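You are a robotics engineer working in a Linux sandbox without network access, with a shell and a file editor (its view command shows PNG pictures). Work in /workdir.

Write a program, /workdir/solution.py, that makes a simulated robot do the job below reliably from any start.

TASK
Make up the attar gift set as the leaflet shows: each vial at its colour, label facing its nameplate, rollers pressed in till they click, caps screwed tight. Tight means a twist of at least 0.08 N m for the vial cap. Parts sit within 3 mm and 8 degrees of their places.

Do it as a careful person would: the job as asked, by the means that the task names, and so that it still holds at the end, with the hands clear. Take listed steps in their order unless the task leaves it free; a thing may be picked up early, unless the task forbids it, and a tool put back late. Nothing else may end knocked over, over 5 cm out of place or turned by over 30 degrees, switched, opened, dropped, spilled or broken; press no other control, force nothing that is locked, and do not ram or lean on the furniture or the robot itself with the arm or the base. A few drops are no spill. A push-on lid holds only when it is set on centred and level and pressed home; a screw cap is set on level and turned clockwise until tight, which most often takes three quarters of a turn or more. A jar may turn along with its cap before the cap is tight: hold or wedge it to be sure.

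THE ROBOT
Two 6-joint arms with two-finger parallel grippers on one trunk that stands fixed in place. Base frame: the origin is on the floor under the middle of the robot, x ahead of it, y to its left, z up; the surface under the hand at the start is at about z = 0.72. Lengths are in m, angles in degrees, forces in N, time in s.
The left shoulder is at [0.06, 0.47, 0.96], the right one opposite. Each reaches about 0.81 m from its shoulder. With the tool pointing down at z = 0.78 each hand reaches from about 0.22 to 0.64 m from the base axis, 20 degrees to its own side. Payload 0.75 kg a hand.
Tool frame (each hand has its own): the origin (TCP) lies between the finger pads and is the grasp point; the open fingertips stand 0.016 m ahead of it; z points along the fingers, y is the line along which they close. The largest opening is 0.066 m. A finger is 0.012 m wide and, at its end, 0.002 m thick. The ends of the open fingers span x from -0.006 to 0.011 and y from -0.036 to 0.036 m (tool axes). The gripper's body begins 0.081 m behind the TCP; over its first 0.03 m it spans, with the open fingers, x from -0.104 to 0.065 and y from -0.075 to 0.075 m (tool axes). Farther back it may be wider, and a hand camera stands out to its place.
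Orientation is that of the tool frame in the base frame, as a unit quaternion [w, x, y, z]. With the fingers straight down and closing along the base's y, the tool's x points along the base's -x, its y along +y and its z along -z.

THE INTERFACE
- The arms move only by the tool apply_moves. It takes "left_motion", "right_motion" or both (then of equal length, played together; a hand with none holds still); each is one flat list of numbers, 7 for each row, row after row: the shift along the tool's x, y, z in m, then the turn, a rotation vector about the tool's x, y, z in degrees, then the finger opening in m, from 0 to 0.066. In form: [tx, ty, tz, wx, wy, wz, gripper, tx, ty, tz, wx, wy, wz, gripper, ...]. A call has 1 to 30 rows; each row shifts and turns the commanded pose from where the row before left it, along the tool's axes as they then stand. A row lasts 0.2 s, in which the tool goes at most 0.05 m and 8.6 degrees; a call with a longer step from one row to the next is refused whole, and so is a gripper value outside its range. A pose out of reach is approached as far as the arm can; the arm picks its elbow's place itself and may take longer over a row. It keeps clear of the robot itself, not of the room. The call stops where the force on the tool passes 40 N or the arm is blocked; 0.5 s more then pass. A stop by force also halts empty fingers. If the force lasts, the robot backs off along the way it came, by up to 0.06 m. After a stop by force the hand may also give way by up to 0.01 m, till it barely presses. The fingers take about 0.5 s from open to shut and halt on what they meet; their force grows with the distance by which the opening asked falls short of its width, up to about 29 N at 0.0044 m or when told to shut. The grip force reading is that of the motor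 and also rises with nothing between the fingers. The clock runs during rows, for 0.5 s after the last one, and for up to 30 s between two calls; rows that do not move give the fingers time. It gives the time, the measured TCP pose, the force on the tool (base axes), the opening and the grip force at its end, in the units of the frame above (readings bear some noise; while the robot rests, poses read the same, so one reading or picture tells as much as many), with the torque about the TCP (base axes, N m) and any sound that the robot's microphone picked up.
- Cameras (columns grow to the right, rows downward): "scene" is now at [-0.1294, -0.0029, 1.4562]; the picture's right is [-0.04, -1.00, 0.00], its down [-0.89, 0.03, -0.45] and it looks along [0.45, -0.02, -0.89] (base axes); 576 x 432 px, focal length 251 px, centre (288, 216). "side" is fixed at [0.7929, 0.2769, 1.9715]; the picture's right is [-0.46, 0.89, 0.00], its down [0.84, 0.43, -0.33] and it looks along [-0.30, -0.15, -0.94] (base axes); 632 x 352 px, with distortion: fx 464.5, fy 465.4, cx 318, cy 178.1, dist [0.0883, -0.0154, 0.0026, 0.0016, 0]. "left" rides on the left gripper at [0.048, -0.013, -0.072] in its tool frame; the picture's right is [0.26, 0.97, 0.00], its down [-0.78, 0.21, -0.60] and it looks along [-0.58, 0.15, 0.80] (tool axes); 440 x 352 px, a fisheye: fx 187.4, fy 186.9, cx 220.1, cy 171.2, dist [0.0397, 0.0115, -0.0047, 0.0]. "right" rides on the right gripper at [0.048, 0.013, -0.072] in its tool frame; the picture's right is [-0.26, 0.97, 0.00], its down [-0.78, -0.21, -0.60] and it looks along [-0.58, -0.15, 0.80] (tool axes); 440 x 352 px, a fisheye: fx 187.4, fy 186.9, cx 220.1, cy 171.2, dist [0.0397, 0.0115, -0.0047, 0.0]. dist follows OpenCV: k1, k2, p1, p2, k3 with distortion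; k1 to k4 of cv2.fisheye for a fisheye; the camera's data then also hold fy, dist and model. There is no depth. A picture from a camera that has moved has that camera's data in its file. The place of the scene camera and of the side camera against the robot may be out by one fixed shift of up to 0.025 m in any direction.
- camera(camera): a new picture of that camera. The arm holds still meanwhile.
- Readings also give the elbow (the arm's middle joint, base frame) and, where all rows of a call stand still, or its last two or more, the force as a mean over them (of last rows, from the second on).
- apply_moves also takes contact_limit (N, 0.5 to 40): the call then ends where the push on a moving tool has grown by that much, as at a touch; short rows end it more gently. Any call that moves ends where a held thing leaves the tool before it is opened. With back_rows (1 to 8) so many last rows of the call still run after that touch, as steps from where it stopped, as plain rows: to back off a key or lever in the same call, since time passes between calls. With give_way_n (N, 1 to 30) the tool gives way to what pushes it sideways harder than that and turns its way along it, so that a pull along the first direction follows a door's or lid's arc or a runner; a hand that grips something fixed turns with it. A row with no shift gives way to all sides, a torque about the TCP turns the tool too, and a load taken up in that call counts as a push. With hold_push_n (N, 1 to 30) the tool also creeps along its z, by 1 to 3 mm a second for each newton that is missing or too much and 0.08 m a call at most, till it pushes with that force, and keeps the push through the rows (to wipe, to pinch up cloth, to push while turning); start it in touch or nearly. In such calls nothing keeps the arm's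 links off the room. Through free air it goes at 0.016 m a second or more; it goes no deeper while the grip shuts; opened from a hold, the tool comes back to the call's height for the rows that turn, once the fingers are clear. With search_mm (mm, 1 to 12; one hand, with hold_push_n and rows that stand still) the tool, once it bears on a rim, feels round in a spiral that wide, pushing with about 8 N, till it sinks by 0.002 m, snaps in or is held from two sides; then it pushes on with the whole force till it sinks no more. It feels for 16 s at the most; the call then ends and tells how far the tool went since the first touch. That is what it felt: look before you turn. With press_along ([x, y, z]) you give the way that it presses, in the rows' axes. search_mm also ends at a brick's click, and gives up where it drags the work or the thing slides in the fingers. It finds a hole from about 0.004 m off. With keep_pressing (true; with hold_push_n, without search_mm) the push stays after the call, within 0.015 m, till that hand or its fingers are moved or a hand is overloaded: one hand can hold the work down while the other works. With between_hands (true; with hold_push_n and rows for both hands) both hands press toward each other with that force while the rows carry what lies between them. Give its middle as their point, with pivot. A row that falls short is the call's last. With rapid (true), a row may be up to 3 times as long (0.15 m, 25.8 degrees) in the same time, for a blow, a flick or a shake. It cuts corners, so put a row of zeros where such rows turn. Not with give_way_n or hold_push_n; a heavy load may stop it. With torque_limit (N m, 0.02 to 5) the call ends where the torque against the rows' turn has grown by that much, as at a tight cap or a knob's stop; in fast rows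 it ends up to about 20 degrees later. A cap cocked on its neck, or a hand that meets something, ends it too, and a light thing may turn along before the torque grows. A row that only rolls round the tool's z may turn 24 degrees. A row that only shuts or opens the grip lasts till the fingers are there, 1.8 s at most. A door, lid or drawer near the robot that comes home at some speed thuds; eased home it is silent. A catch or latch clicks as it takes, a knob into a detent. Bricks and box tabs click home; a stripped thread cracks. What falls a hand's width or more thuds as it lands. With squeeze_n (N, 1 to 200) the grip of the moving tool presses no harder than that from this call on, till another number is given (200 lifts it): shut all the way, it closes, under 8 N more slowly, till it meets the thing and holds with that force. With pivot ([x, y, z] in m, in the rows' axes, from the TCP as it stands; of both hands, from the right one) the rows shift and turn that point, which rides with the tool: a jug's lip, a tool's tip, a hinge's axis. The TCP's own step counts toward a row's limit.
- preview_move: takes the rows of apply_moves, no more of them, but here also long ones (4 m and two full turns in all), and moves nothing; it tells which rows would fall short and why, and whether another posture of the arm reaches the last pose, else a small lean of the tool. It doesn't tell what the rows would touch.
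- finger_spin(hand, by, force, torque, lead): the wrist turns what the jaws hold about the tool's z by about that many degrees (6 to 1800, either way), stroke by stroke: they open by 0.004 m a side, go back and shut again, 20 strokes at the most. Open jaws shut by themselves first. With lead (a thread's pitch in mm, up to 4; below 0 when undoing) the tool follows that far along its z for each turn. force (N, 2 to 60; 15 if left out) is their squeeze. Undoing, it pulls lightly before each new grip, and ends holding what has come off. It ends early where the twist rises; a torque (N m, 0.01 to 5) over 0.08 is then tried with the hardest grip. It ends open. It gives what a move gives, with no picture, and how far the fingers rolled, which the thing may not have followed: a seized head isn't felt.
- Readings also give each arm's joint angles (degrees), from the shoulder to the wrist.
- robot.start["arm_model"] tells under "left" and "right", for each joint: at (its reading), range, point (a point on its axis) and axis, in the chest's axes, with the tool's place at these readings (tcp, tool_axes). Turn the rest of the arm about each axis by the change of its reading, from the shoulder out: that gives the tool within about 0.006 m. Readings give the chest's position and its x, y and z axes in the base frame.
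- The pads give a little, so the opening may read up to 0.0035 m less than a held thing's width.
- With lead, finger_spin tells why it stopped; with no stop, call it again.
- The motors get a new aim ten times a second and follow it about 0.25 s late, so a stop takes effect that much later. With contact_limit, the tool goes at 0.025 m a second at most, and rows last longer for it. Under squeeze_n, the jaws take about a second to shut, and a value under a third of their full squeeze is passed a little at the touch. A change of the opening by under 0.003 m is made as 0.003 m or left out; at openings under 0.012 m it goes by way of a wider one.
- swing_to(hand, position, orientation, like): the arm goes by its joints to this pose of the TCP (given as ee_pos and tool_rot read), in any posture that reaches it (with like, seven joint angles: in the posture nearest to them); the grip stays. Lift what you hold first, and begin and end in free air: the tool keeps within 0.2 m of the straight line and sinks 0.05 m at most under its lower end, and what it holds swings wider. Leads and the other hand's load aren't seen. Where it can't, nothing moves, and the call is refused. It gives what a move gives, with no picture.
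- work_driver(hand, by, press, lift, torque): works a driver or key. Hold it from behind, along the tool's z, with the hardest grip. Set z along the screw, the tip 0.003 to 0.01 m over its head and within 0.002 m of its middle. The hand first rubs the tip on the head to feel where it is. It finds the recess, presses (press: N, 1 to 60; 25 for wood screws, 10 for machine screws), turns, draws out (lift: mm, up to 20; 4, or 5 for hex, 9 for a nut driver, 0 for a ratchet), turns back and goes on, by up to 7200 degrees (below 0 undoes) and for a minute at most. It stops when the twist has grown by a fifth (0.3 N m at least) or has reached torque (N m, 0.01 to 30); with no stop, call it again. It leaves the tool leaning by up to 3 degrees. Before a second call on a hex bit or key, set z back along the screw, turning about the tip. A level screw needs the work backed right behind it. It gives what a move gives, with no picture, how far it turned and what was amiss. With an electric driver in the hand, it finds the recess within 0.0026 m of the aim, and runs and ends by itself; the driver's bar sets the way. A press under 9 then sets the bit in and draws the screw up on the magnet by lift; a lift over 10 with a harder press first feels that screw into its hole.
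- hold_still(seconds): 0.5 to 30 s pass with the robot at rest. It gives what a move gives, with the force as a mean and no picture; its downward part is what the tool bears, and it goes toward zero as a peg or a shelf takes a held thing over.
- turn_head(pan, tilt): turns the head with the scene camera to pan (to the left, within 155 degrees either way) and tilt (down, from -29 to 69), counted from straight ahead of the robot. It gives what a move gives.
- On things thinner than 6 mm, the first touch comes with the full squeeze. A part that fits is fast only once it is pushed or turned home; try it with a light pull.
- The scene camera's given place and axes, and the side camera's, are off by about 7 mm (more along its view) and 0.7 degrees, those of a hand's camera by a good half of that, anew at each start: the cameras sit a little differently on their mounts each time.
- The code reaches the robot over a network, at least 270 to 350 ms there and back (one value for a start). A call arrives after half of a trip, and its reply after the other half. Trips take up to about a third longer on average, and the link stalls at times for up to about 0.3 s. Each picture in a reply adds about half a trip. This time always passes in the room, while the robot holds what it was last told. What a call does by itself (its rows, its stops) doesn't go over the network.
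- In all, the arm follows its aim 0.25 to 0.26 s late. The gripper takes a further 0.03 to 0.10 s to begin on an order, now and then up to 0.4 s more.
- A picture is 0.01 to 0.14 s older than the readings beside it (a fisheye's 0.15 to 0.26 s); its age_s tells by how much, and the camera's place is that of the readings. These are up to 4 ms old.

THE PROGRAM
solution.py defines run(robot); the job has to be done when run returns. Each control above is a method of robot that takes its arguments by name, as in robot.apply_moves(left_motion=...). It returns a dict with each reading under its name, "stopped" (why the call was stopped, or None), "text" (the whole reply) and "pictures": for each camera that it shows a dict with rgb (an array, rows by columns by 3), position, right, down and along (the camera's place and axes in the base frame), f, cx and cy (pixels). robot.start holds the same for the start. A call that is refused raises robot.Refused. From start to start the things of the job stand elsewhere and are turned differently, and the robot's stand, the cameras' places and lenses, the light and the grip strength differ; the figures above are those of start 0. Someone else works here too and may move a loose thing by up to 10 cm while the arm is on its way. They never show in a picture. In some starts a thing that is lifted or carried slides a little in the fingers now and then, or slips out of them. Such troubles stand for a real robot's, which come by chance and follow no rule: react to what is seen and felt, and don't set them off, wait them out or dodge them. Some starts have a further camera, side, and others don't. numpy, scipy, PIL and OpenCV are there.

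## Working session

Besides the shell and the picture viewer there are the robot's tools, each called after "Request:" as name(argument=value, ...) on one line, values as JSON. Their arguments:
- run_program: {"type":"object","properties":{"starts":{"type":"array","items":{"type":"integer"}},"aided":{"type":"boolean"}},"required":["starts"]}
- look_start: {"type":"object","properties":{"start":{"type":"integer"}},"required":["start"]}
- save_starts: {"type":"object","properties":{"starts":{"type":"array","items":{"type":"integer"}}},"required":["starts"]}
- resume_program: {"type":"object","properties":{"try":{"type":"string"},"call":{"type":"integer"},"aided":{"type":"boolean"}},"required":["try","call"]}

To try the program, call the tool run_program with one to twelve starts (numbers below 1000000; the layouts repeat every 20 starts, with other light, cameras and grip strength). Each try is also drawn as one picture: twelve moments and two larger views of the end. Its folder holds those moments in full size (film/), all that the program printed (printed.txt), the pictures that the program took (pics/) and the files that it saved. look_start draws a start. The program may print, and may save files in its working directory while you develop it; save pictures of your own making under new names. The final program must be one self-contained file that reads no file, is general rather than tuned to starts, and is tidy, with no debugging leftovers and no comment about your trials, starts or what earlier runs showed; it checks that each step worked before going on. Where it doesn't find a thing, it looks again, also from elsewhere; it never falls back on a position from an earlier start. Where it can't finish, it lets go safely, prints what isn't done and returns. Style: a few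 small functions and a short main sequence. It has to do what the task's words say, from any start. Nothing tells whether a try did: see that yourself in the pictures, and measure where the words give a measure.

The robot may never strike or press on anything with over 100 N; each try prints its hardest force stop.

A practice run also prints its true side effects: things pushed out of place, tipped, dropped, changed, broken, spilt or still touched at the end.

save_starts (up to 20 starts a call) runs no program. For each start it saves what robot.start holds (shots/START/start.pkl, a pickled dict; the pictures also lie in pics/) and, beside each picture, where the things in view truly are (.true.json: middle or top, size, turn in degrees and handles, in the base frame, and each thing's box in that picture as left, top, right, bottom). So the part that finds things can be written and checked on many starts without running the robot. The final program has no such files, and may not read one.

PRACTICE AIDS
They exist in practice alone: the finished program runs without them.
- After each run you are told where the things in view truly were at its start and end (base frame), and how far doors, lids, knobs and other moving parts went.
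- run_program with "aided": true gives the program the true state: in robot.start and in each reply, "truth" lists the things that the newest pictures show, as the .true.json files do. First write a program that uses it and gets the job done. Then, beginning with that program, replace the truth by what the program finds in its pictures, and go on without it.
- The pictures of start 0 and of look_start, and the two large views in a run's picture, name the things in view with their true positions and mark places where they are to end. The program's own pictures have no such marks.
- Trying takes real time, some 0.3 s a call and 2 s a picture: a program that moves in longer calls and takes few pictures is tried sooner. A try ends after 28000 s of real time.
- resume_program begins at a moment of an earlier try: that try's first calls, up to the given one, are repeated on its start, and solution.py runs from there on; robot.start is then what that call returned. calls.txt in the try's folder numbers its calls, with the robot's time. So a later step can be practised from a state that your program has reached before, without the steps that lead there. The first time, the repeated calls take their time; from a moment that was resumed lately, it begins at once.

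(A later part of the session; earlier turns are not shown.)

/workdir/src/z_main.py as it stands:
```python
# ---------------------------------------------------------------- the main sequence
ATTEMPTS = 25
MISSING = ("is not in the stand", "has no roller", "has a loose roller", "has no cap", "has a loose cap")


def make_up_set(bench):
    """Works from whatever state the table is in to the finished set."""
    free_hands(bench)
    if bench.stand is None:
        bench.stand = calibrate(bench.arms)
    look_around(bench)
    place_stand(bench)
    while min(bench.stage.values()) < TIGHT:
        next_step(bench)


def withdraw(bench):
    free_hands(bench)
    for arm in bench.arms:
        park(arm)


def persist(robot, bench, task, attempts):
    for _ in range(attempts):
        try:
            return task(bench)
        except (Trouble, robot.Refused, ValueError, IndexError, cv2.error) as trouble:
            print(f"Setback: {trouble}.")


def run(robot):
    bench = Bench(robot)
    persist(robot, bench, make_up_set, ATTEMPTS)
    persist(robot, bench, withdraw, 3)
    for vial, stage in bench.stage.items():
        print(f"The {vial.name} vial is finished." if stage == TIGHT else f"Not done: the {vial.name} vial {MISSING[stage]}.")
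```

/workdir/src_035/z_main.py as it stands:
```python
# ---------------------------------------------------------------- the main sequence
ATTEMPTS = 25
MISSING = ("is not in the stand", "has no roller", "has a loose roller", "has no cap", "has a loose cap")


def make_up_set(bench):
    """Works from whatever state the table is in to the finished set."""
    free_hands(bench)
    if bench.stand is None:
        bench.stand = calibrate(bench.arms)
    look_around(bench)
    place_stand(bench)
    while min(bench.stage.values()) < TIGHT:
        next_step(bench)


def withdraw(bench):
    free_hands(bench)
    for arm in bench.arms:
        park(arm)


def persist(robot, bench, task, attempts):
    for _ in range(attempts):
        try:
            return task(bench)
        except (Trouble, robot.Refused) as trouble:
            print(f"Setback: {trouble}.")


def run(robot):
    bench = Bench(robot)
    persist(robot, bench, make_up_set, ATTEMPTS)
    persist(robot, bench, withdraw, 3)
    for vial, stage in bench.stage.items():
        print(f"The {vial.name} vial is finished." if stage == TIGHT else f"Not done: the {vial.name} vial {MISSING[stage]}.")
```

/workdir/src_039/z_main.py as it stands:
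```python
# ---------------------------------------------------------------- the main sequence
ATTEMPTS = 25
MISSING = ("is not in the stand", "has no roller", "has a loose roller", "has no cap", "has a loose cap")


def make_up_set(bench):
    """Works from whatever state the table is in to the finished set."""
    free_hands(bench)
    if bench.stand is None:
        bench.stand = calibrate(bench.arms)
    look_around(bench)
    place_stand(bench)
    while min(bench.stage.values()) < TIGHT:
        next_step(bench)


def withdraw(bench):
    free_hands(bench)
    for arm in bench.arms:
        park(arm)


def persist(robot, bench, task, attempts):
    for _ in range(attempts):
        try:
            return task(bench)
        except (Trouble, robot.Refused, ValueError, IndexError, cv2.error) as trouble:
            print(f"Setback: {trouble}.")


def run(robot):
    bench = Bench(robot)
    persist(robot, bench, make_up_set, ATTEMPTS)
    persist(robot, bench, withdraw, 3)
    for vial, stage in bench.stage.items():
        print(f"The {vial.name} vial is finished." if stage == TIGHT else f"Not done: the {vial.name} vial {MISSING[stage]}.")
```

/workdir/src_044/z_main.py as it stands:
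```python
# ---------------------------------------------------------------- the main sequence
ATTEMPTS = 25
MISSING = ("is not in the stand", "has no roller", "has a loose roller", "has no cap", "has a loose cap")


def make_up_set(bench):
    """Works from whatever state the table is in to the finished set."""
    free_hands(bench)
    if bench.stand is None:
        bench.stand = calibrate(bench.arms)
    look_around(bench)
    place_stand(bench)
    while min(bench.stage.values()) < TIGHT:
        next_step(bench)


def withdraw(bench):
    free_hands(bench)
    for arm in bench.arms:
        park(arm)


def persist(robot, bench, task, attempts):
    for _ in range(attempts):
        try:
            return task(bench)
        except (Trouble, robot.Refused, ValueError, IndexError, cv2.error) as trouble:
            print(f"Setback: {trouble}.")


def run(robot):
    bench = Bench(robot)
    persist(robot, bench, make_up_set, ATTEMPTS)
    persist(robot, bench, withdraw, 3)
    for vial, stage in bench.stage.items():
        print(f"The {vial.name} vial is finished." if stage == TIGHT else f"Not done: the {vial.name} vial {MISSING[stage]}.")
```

```bash
cd /workdir && ls && cat build.sh dbuild.sh && wc -l src/*.py && ./build.sh src/z_main.py && wc solution.py && awk 'length>120' solution.py | wc -l
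```

```text
ba.py
build.sh
cal
calls.py
cam.py
ctx.sh
dbuild.sh
dev.py
devarm.py
e1.py
e10.py
e11.py
e12.py
e13.py
e14.py
e15.py
e16.py
e2.py
e3.py
e4.py
e5.py
e6.py
e7.py
e8.py
e9.py
err.py
exp.py
exp_drop.py
exp_full.py
exp_real.py
faults.py
fitstand.py
geo.py
harness.py
keep.py
kin.py
layouts.py
mont.py
moved.py
os_.py
pics
rep.sh
runs
sheet.py
shots
show_truth.py
solution.py
src
src_016
src_022
src_033
src_035
src_039
src_044
start0
sub.py
sv.py
t1.py
t10.py
t11.py
t12.py
t13.py
t14.py
t15.py
t16.py
t17.py
t18.py
t19.py
t2.py
t20.py
t21.py
t22.py
t23.py
t24.py
t25.py
t26.py
t27.py
t28.py
t29.py
t3.py
t30.py
t31.py
t32.py
t33.py
t34.py
t35.py
t36.py
t37.py
t38.py
t39.py
t4.py
t40.py
t41.py
t42.py
t43.py
t44.py
t45.py
t46.py
t47.py
t48.py
t49.py
t5.py
t50.py
t51.py
t52.py
t53.py
t54.py
t55.py
t56.py
t57.py
t58.py
t59.py
t6.py
t60.py
t61.py
t62.py
t63.py
t64.py
t65.py
t66.py
t67.py
t68.py
t69.py
t7.py
t70.py
t71.py
t72.py
t73.py
t74.py
t75.py
t76.py
t77.py
t78.py
t8.py
t9.py
tags.py
v
#!/bin/bash
cd /workdir
mkdir -p cal; for f in runs/*/cal_*.pkl; do [ -e "$f" ] && cp -n "$f" "cal/${f##*/cal_}"; done
for f in runs/*/ck_*.pkl; do [ -e "$f" ] && cp -n "$f" cal/; done
python - "$@" <<'PY'
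import glob,sys
parts=[open(f).read().strip('\n') for f in sorted(glob.glob('src/[a-y]_*.py'))]
parts+=[open(f).read().strip('\n') for f in sys.argv[1:]]
open('solution.py','w').write('\n\n\n'.join(parts)+'\n')
PY
python -c "import solution"
#!/bin/bash
cd /workdir; ./build.sh src/z_main.py keep.py harness.py faults.py exp_real.py "$@"
  138 src/a_geometry.py
  182 src/b_camera.py
  193 src/c_arm.py
  103 src/d_stand.py
  129 src/d_things.py
  146 src/e_moves.py
  286 src/f_bench.py
  214 src/g_plan.py
  188 src/h_hands.py
  290 src/i_steps.py
   36 src/z_main.py
 1905 total
 1923 12051 92189 solution.py
29
```

Request:
run_program(starts=[110,111,112,113,114,115,116,117,118,119], aided=false)

```text
start 110: the program ran to its end; ended at 1608 s after 741 calls; force stops 0; side effects: none; picture: runs/048_start110/film.png
truly, at the start (base frame, m): attar gift stand middle [0.54, -0.06, 0.732], turned 81.0 degrees; rose attar vial middle [0.412, -0.18, 0.75], turned 143.0 degrees; jasmine attar vial middle [0.475, -0.19, 0.75], turned -48.0 degrees; khus attar vial middle [0.459, -0.086, 0.75], turned -53.0 degrees; roller plug middle [0.299, 0.292, 0.727], turned 50.0 degrees; vial cap middle [0.282, 0.013, 0.731], turned -89.0 degrees; roller plug middle [0.408, 0.138, 0.727], turned -16.0 degrees; vial cap middle [0.363, 0.212, 0.731], turned -74.0 degrees; roller plug middle [0.464, 0.145, 0.727], turned -158.0 degrees; vial cap middle [0.427, 0.362, 0.731], turned -95.0 degrees
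truly, at the end (base frame, m): attar gift stand middle [0.366, -0.034, 0.732], turned 84.0 degrees; rose attar vial middle [0.36, -0.09, 0.758], turned 81.0 degrees; jasmine attar vial middle [0.366, -0.034, 0.758], turned 82.0 degrees; khus attar vial middle [0.372, 0.022, 0.758], turned 86.0 degrees; vial cap middle [0.372, 0.022, 0.791], turned -139.0 degrees; roller plug middle [0.372, 0.022, 0.791], turned 48.0 degrees; vial cap middle [0.366, -0.034, 0.791], turned -98.0 degrees; roller plug middle [0.36, -0.09, 0.791], turned 47.0 degrees; vial cap middle [0.36, -0.09, 0.791], turned -117.0 degrees; new dial middle [0.49, -0.44, 0.727], turned -90.0 degrees; knurled dome nut middle [0.42, -0.69, 0.784], turned -90.0 degrees; minute hand middle [0.439, -0.69, 0.774], turned -90.0 degrees; hour hand middle [0.432, -0.69, 0.765], turned -90.0 degrees; knurled ring nut middle [0.42, -0.69, 0.757], turned -90.0 degrees; stained dial middle [0.42, -0.69, 0.757], turned -90.0 degrees; onyx clock case middle [0.414, -0.69, 0.752], turned -90.0 degrees
The rose vial is finished.
The jasmine vial is finished.
The khus vial is finished.

start 111: the program ran to its end; ended at 1911 s after 910 calls; force stops 0; side effects: none; picture: runs/048_start111/film.png
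truly, at the start (base frame, m): attar gift stand middle [0.459, 0.023, 0.732], turned 139.0 degrees; rose attar vial middle [0.354, -0.336, 0.75], turned 138.0 degrees; jasmine attar vial middle [0.524, -0.311, 0.75], turned 30.0 degrees; khus attar vial middle [0.403, -0.157, 0.75], turned -52.0 degrees; roller plug middle [0.31, 0.184, 0.727], turned -55.0 degrees; vial cap middle [0.278, 0.105, 0.731], turned -16.0 degrees; roller plug middle [0.312, 0.299, 0.727], turned 95.0 degrees; vial cap middle [0.329, 0.105, 0.731], turned 104.0 degrees; roller plug middle [0.377, 0.211, 0.727], turned -24.0 degrees; vial cap middle [0.326, 0.253, 0.731], turned 179.0 degrees; leaflet middle [0.795, 0.103, 0.853], turned -89.0 degrees
truly, at the end (base frame, m): attar gift stand middle [0.345, -0.04, 0.732], turned 154.0 degrees; rose attar vial middle [0.395, -0.064, 0.758], turned 151.0 degrees; jasmine attar vial middle [0.345, -0.04, 0.758], turned 152.0 degrees; khus attar vial middle [0.295, -0.015, 0.758], turned 151.0 degrees; vial cap middle [0.395, -0.064, 0.791], turned -121.0 degrees; vial cap middle [0.295, -0.015, 0.791], turned -148.0 degrees; roller plug middle [0.295, -0.015, 0.791], turned 52.0 degrees; vial cap middle [0.345, -0.04, 0.791], turned -132.0 degrees; new dial middle [0.49, -0.49, 0.727], turned -90.0 degrees; knurled dome nut middle [0.42, -0.74, 0.784], turned -90.0 degrees; minute hand middle [0.44, -0.74, 0.774], turned -90.0 degrees; hour hand middle [0.432, -0.74, 0.765], turned -90.0 degrees; knurled ring nut middle [0.42, -0.74, 0.757], turned -90.0 degrees; stained dial middle [0.42, -0.74, 0.757], turned -90.0 degrees; onyx clock case middle [0.414, -0.74, 0.752], turned -90.0 degrees
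Setback: the stand is not where it was seen.
Setback: the cap has shifted in the fingers.
The rose vial is finished.
The jasmine vial is finished.
The khus vial is finished.

start 112: the program ran to its end; ended at 1767 s after 813 calls; force stops 0; side effects: none; picture: runs/048_start112/film.png
truly, at the start (base frame, m): attar gift stand middle [0.503, 0.042, 0.732], turned 12.0 degrees; rose attar vial middle [0.454, -0.263, 0.75], turned -41.0 degrees; jasmine attar vial middle [0.496, -0.193, 0.75], turned 43.0 degrees; khus attar vial middle [0.49, -0.141, 0.75], turned 99.0 degrees; roller plug middle [0.267, 0.223, 0.727], turned 15.0 degrees; vial cap middle [0.308, 0.089, 0.731], turned 110.0 degrees; roller plug middle [0.361, -0.073, 0.727], turned -90.0 degrees; vial cap middle [0.328, 0.177, 0.731], turned -16.0 degrees; roller plug middle [0.487, 0.346, 0.727], turned 135.0 degrees; vial cap middle [0.342, 0.301, 0.731], turned 118.0 degrees
truly, at the end (base frame, m): attar gift stand middle [0.331, -0.004, 0.732], turned 43.0 degrees; rose attar vial middle [0.29, -0.043, 0.758], turned 41.0 degrees; jasmine attar vial middle [0.331, -0.004, 0.758], turned 41.0 degrees; khus attar vial middle [0.372, 0.034, 0.758], turned 40.0 degrees; vial cap middle [0.29, -0.043, 0.791], turned -93.0 degrees; vial cap middle [0.331, -0.004, 0.791], turned -153.0 degrees; vial cap middle [0.372, 0.034, 0.792], turned -129.0 degrees; new dial middle [0.49, -0.49, 0.727], turned -90.0 degrees; knurled dome nut middle [0.42, -0.74, 0.784], turned -90.0 degrees; minute hand middle [0.439, -0.74, 0.774], turned -90.0 degrees; hour hand middle [0.432, -0.74, 0.765], turned -90.0 degrees; knurled ring nut middle [0.42, -0.74, 0.757], turned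 -90.0 degrees; stained dial middle [0.42, -0.74, 0.757], turned -90.0 degrees; onyx clock case middle [0.414, -0.74, 0.752], turned -90.0 degrees
The rose vial is finished.
The jasmine vial is finished.
The khus vial is finished.

start 113: the program ran to its end; ended at 1616 s after 790 calls; force stops 0; side effects: none; picture: runs/048_start113/film.png
truly, at the start (base frame, m): attar gift stand middle [0.413, -0.001, 0.732], turned -167.0 degrees; rose attar vial middle [0.359, -0.269, 0.75], turned 7.0 degrees; jasmine attar vial middle [0.545, -0.209, 0.75], turned 0.0 degrees; khus attar vial middle [0.35, -0.098, 0.75], turned -162.0 degrees; roller plug middle [0.433, 0.116, 0.727], turned 94.0 degrees; vial cap middle [0.383, 0.106, 0.731], turned -161.0 degrees; roller plug middle [0.321, 0.169, 0.727], turned 69.0 degrees; vial cap middle [0.275, 0.068, 0.731], turned -84.0 degrees; roller plug middle [0.392, 0.365, 0.727], turned 28.0 degrees; vial cap middle [0.325, 0.275, 0.731], turned 131.0 degrees; leaflet middle [0.724, -0.072, 0.853], turned -89.0 degrees
truly, at the end (base frame, m): attar gift stand middle [0.379, -0.028, 0.732], turned 144.0 degrees; rose attar vial middle [0.424, -0.061, 0.758], turned 144.0 degrees; jasmine attar vial middle [0.378, -0.028, 0.758], turned 145.0 degrees; khus attar vial middle [0.333, 0.005, 0.758], turned 141.0 degrees; vial cap middle [0.424, -0.061, 0.791], turned -118.0 degrees; roller plug middle [0.333, 0.005, 0.791], turned 98.0 degrees; vial cap middle [0.378, -0.028, 0.791], turned -143.0 degrees; vial cap middle [0.333, 0.005, 0.791], turned -160.0 degrees; new dial middle [0.49, -0.49, 0.727], turned -90.0 degrees; knurled dome nut middle [0.42, -0.74, 0.784], turned -90.0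 degrees; minute hand middle [0.439, -0.74, 0.774], turned -90.0 degrees; hour hand middle [0.432, -0.74, 0.765], turned -90.0 degrees; knurled ring nut middle [0.42, -0.74, 0.757], turned -90.0 degrees; stained dial middle [0.42, -0.74, 0.757], turned -90.0 degrees; onyx clock case middle [0.414, -0.74, 0.752], turned -90.0 degrees
The rose vial is finished.
The jasmine vial is finished.
The khus vial is finished.

start 114: the program ran to its end; ended at 1789 s after 839 calls; force stops 0; side effects: none; picture: runs/048_start114/film.png
truly, at the start (base frame, m): attar gift stand middle [0.387, 0.004, 0.732], turned 127.0 degrees; rose attar vial middle [0.469, -0.292, 0.75], turned 138.0 degrees; jasmine attar vial middle [0.342, -0.163, 0.75], turned -25.0 degrees; khus attar vial middle [0.35, -0.258, 0.75], turned 105.0 degrees; roller plug middle [0.303, 0.159, 0.727], turned 158.0 degrees; vial cap middle [0.431, 0.14, 0.731], turned -178.0 degrees; roller plug middle [0.629, 0.086, 0.727], turned 4.0 degrees; vial cap middle [0.365, 0.173, 0.731], turned 11.0 degrees; roller plug middle [0.552, 0.26, 0.727], turned 147.0 degrees; vial cap middle [0.326, 0.232, 0.731], turned -71.0 degrees; new dial middle [0.49, -0.49, 0.727], turned -90.0 degrees; leaflet middle [0.776, -0.019, 0.853], turned -84.0 degrees
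truly, at the end (base frame, m): attar gift stand middle [0.342, -0.006, 0.732], turned 123.0 degrees; rose attar vial middle [0.373, -0.053, 0.758], turned 121.0 degrees; jasmine attar vial middle [0.342, -0.006, 0.758], turned 123.0 degrees; khus attar vial middle [0.311, 0.041, 0.758], turned 122.0 degrees; vial cap middle [0.342, -0.006, 0.791], turned -147.0 degrees; vial cap middle [0.311, 0.041, 0.791], turned -147.0 degrees; vial cap middle [0.373, -0.053, 0.792], turned -142.0 degrees; new dial middle [0.49, -0.49, 0.727], turned -90.0 degrees; knurled dome nut middle [0.42, -0.74, 0.784], turned -90.0 degrees; minute hand middle [0.439, -0.74, 0.774], turned -90.0 degrees; hour hand middle [0.432, -0.74, 0.765], turned -90.0 degrees; knurled ring nut middle [0.42, -0.74, 0.757], turned -90.0 degrees; stained dial middle [0.42, -0.74, 0.757], turned -90.0 degrees; onyx clock case middle [0.414, -0.74, 0.752], turned -90.0 degrees
The rose vial is finished.
The jasmine vial is finished.
The khus vial is finished.

start 115: the program ran to its end; ended at 1830 s after 867 calls; force stops 0; side effects: none; picture: runs/048_start115/film.png
truly, at the start (base frame, m): attar gift stand middle [0.435, -0.016, 0.732], turned -107.0 degrees; rose attar vial middle [0.406, -0.178, 0.75], turned 78.0 degrees; jasmine attar vial middle [0.567, -0.165, 0.75], turned 180.0 degrees; khus attar vial middle [0.343, -0.15, 0.75], turned -39.0 degrees; roller plug middle [0.572, -0.038, 0.727], turned -50.0 degrees; vial cap middle [0.374, 0.176, 0.731], turned -53.0 degrees; roller plug middle [0.537, 0.164, 0.727], turned 57.0 degrees; vial cap middle [0.372, 0.346, 0.731], turned -3.0 degrees; roller plug middle [0.561, 0.089, 0.727], turned 19.0 degrees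; vial cap middle [0.465, 0.327, 0.731], turned -81.0 degrees
truly, at the end (base frame, m): attar gift stand middle [0.336, -0.023, 0.732], turned -95.0 degrees; rose attar vial middle [0.341, 0.033, 0.758], turned -96.0 degrees; jasmine attar vial middle [0.335, -0.022, 0.758], turned -95.0 degrees; khus attar vial middle [0.331, -0.079, 0.758], turned -96.0 degrees; vial cap middle [0.331, -0.079, 0.791], turned 70.0 degrees; vial cap middle [0.341, 0.033, 0.791], turned -110.0 degrees; vial cap middle [0.335, -0.022, 0.791], turned -121.0 degrees; new dial middle [0.54, -0.44, 0.727], turned -90.0 degrees; knurled dome nut middle [0.47, -0.69, 0.784], turned -90.0 degrees; minute hand middle [0.489, -0.69, 0.774], turned -90.0 degrees; hour hand middle [0.482, -0.69, 0.765], turned -90.0 degrees; knurled ring nut middle [0.47, -0.69, 0.757], turned -90.0 degrees; stained dial middle [0.47, -0.69, 0.757], turned -90.0 degrees; onyx clock case middle [0.464, -0.69, 0.752], turned -90.0 degrees
Setback: the cap is not where it was seen.
Setback: the rose vial's neck is not where it should be.
The rose vial is finished.
The jasmine vial is finished.
The khus vial is finished.

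start 116: the program ran to its end; ended at 2441 s after 1110 calls; force stops 0; side effects: none; picture: runs/048_start116/film.png
truly, at the start (base frame, m): attar gift stand middle [0.447, 0.012, 0.732], turned -91.0 degrees; rose attar vial middle [0.481, -0.28, 0.75], turned -7.0 degrees; jasmine attar vial middle [0.558, -0.109, 0.75], turned -43.0 degrees; khus attar vial middle [0.431, -0.141, 0.75], turned 34.0 degrees; roller plug middle [0.37, -0.059, 0.727], turned 133.0 degrees; vial cap middle [0.338, 0.062, 0.731], turned 37.0 degrees; roller plug middle [0.606, 0.377, 0.727], turned 158.0 degrees; vial cap middle [0.421, 0.152, 0.731], turned 148.0 degrees; roller plug middle [0.524, 0.056, 0.727], turned 137.0 degrees; vial cap middle [0.436, 0.306, 0.731], turned 31.0 degrees
truly, at the end (base frame, m): attar gift stand middle [0.344, -0.08, 0.732], turned -129.0 degrees; rose attar vial middle [0.379, -0.036, 0.758], turned -132.0 degrees; jasmine attar vial middle [0.343, -0.08, 0.758], turned -129.0 degrees; khus attar vial middle [0.308, -0.122, 0.758], turned -131.0 degrees; vial cap middle [0.379, -0.036, 0.792], turned 178.0 degrees; vial cap middle [0.308, -0.122, 0.791], turned 169.0 degrees; vial cap middle [0.343, -0.08, 0.791], turned 130.0 degrees; new dial middle [0.49, -0.49, 0.727], turned -90.0 degrees; knurled dome nut middle [0.42, -0.74, 0.784], turned -90.0 degrees; minute hand middle [0.439, -0.74, 0.774], turned -90.0 degrees; hour hand middle [0.432, -0.74, 0.765], turned -90.0 degrees; knurled ring nut middle [0.42, -0.74, 0.757], turned -90.0 degrees; stained dial middle [0.42, -0.74, 0.757], turned -90.0 degrees; onyx clock case middle [0.414, -0.74, 0.752], turned -90.0 degrees
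Setback: the jasmine is not where it was seen.
Setback: no cap stands on the jasmine vial.
The rose vial is finished.
The jasmine vial is finished.
The khus vial is finished.

start 117: the program ran to its end; ended at 1588 s after 749 calls; force stops 0; side effects: none; picture: runs/048_start117/film.png
truly, at the start (base frame, m): attar gift stand middle [0.47, -0.026, 0.732], turned -1.0 degrees; rose attar vial middle [0.562, -0.288, 0.75], turned 98.0 degrees; jasmine attar vial middle [0.601, -0.16, 0.75], turned -107.0 degrees; khus attar vial middle [0.308, -0.116, 0.75], turned 76.0 degrees; roller plug middle [0.462, 0.28, 0.727], turned 106.0 degrees; vial cap middle [0.491, 0.154, 0.731], turned 74.0 degrees; roller plug middle [0.502, 0.304, 0.727], turned 64.0 degrees; vial cap middle [0.357, 0.257, 0.731], turned 111.0 degrees; roller plug middle [0.335, 0.303, 0.727], turned 19.0 degrees; vial cap middle [0.411, 0.192, 0.731], turned 72.0 degrees
truly, at the end (base frame, m): attar gift stand middle [0.389, -0.035, 0.732], turned -46.0 degrees; rose attar vial middle [0.35, 0.006, 0.758], turned -46.0 degrees; jasmine attar vial middle [0.389, -0.035, 0.758], turned -47.0 degrees; khus attar vial middle [0.428, -0.075, 0.758], turned -48.0 degrees; vial cap middle [0.35, 0.006, 0.791], turned -83.0 degrees; vial cap middle [0.428, -0.075, 0.791], turned 150.0 degrees; vial cap middle [0.389, -0.035, 0.791], turned -121.0 degrees; new dial middle [0.54, -0.49, 0.727], turned -90.0 degrees; knurled dome nut middle [0.47, -0.74, 0.784], turned -90.0 degrees; minute hand middle [0.489, -0.74, 0.774], turned -90.0 degrees; hour hand middle [0.482, -0.74, 0.765], turned -90.0 degrees; knurled ring nut middle [0.47, -0.74, 0.757], turned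 -90.0 degrees; stained dial middle [0.47, -0.74, 0.757], turned -90.0 degrees; onyx clock case middle [0.464, -0.74, 0.752], turned -90.0 degrees
The rose vial is finished.
The jasmine vial is finished.
The khus vial is finished.

start 118: the program ran to its end; ended at 1736 s after 813 calls; force stops 0; side effects: none; picture: runs/048_start118/film.png
truly, at the start (base frame, m): attar gift stand middle [0.518, 0.026, 0.732], turned -17.0 degrees; rose attar vial middle [0.377, -0.265, 0.75], turned 137.0 degrees; jasmine attar vial middle [0.512, -0.179, 0.75], turned -121.0 degrees; khus attar vial middle [0.434, -0.071, 0.75], turned -127.0 degrees; roller plug middle [0.392, 0.2, 0.727], turned 152.0 degrees; vial cap middle [0.344, 0.171, 0.731], turned 100.0 degrees; roller plug middle [0.386, 0.141, 0.727], turned 53.0 degrees; vial cap middle [0.618, 0.17, 0.731], turned 144.0 degrees; roller plug middle [0.352, 0.222, 0.727], turned -127.0 degrees; vial cap middle [0.4, 0.349, 0.731], turned 62.0 degrees
truly, at the end (base frame, m): attar gift stand middle [0.353, -0.027, 0.732], turned 72.0 degrees; rose attar vial middle [0.335, -0.081, 0.758], turned 71.0 degrees; jasmine attar vial middle [0.352, -0.027, 0.758], turned 72.0 degrees; khus attar vial middle [0.37, 0.026, 0.758], turned 71.0 degrees; vial cap middle [0.352, -0.027, 0.791], turned -108.0 degrees; vial cap middle [0.335, -0.081, 0.791], turned 118.0 degrees; vial cap middle [0.37, 0.026, 0.792], turned -138.0 degrees; new dial middle [0.54, -0.49, 0.727], turned -90.0 degrees; knurled dome nut middle [0.47, -0.74, 0.784], turned -90.0 degrees; minute hand middle [0.489, -0.74, 0.774], turned -90.0 degrees; hour hand middle [0.482, -0.74, 0.765], turned -90.0 degrees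; knurled ring nut middle [0.47, -0.74, 0.757], turned -90.0 degrees; stained dial middle [0.47, -0.74, 0.757], turned -90.0 degrees; onyx clock case middle [0.464, -0.74, 0.752], turned -90.0 degrees
The rose vial is finished.
The jasmine vial is finished.
The khus vial is finished.

start 119: the program ran to its end; ended at 2337 s after 1035 calls; force stops 0; side effects: none; picture: runs/048_start119/film.png
truly, at the start (base frame, m): attar gift stand middle [0.418, -0.053, 0.732], turned 172.0 degrees; rose attar vial middle [0.384, -0.253, 0.75], turned -148.0 degrees; jasmine attar vial middle [0.585, -0.068, 0.75], turned -6.0 degrees; khus attar vial middle [0.302, -0.146, 0.75], turned 120.0 degrees; roller plug middle [0.281, 0.174, 0.727], turned -141.0 degrees; vial cap middle [0.395, 0.112, 0.731], turned -23.0 degrees; roller plug middle [0.441, 0.055, 0.727], turned -49.0 degrees; vial cap middle [0.395, 0.202, 0.731], turned 172.0 degrees; roller plug middle [0.565, 0.308, 0.727], turned -165.0 degrees; vial cap middle [0.411, 0.268, 0.731], turned -87.0 degrees; leaflet middle [0.756, -0.009, 0.853], turned -95.0 degrees
truly, at the end (base frame, m): attar gift stand middle [0.341, -0.052, 0.732], turned 169.0 degrees; rose attar vial middle [0.396, -0.063, 0.758], turned 167.0 degrees; jasmine attar vial middle [0.341, -0.052, 0.758], turned 166.0 degrees; khus attar vial middle [0.286, -0.041, 0.758], turned 166.0 degrees; roller plug middle [0.396, -0.063, 0.791], turned 61.0 degrees; vial cap middle [0.341, -0.052, 0.791], turned -116.0 degrees; roller plug middle [0.341, -0.052, 0.791], turned 35.0 degrees; vial cap middle [0.286, -0.041, 0.791], turned -72.0 degrees; roller plug middle [0.286, -0.041, 0.791], turned -57.0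 degrees; vial cap middle [0.396, -0.063, 0.791], turned -107.0 degrees; new dial middle [0.49, -0.49, 0.727], turned -90.0 degrees; knurled dome nut middle [0.42, -0.74, 0.784], turned -90.0 degrees; minute hand middle [0.439, -0.74, 0.774], turned -90.0 degrees; hour hand middle [0.432, -0.74, 0.765], turned -90.0 degrees; knurled ring nut middle [0.42, -0.74, 0.757], turned -90.0 degrees; stained dial middle [0.42, -0.74, 0.757], turned -90.0 degrees
Setback: the stand is not where it was seen.
Setback: the stand is not where it was seen.
Setback: the roller has been moved.
Setback: the stand is not where it was seen.
The rose vial is finished.
The jasmine vial is finished.
The khus vial is finished.
```

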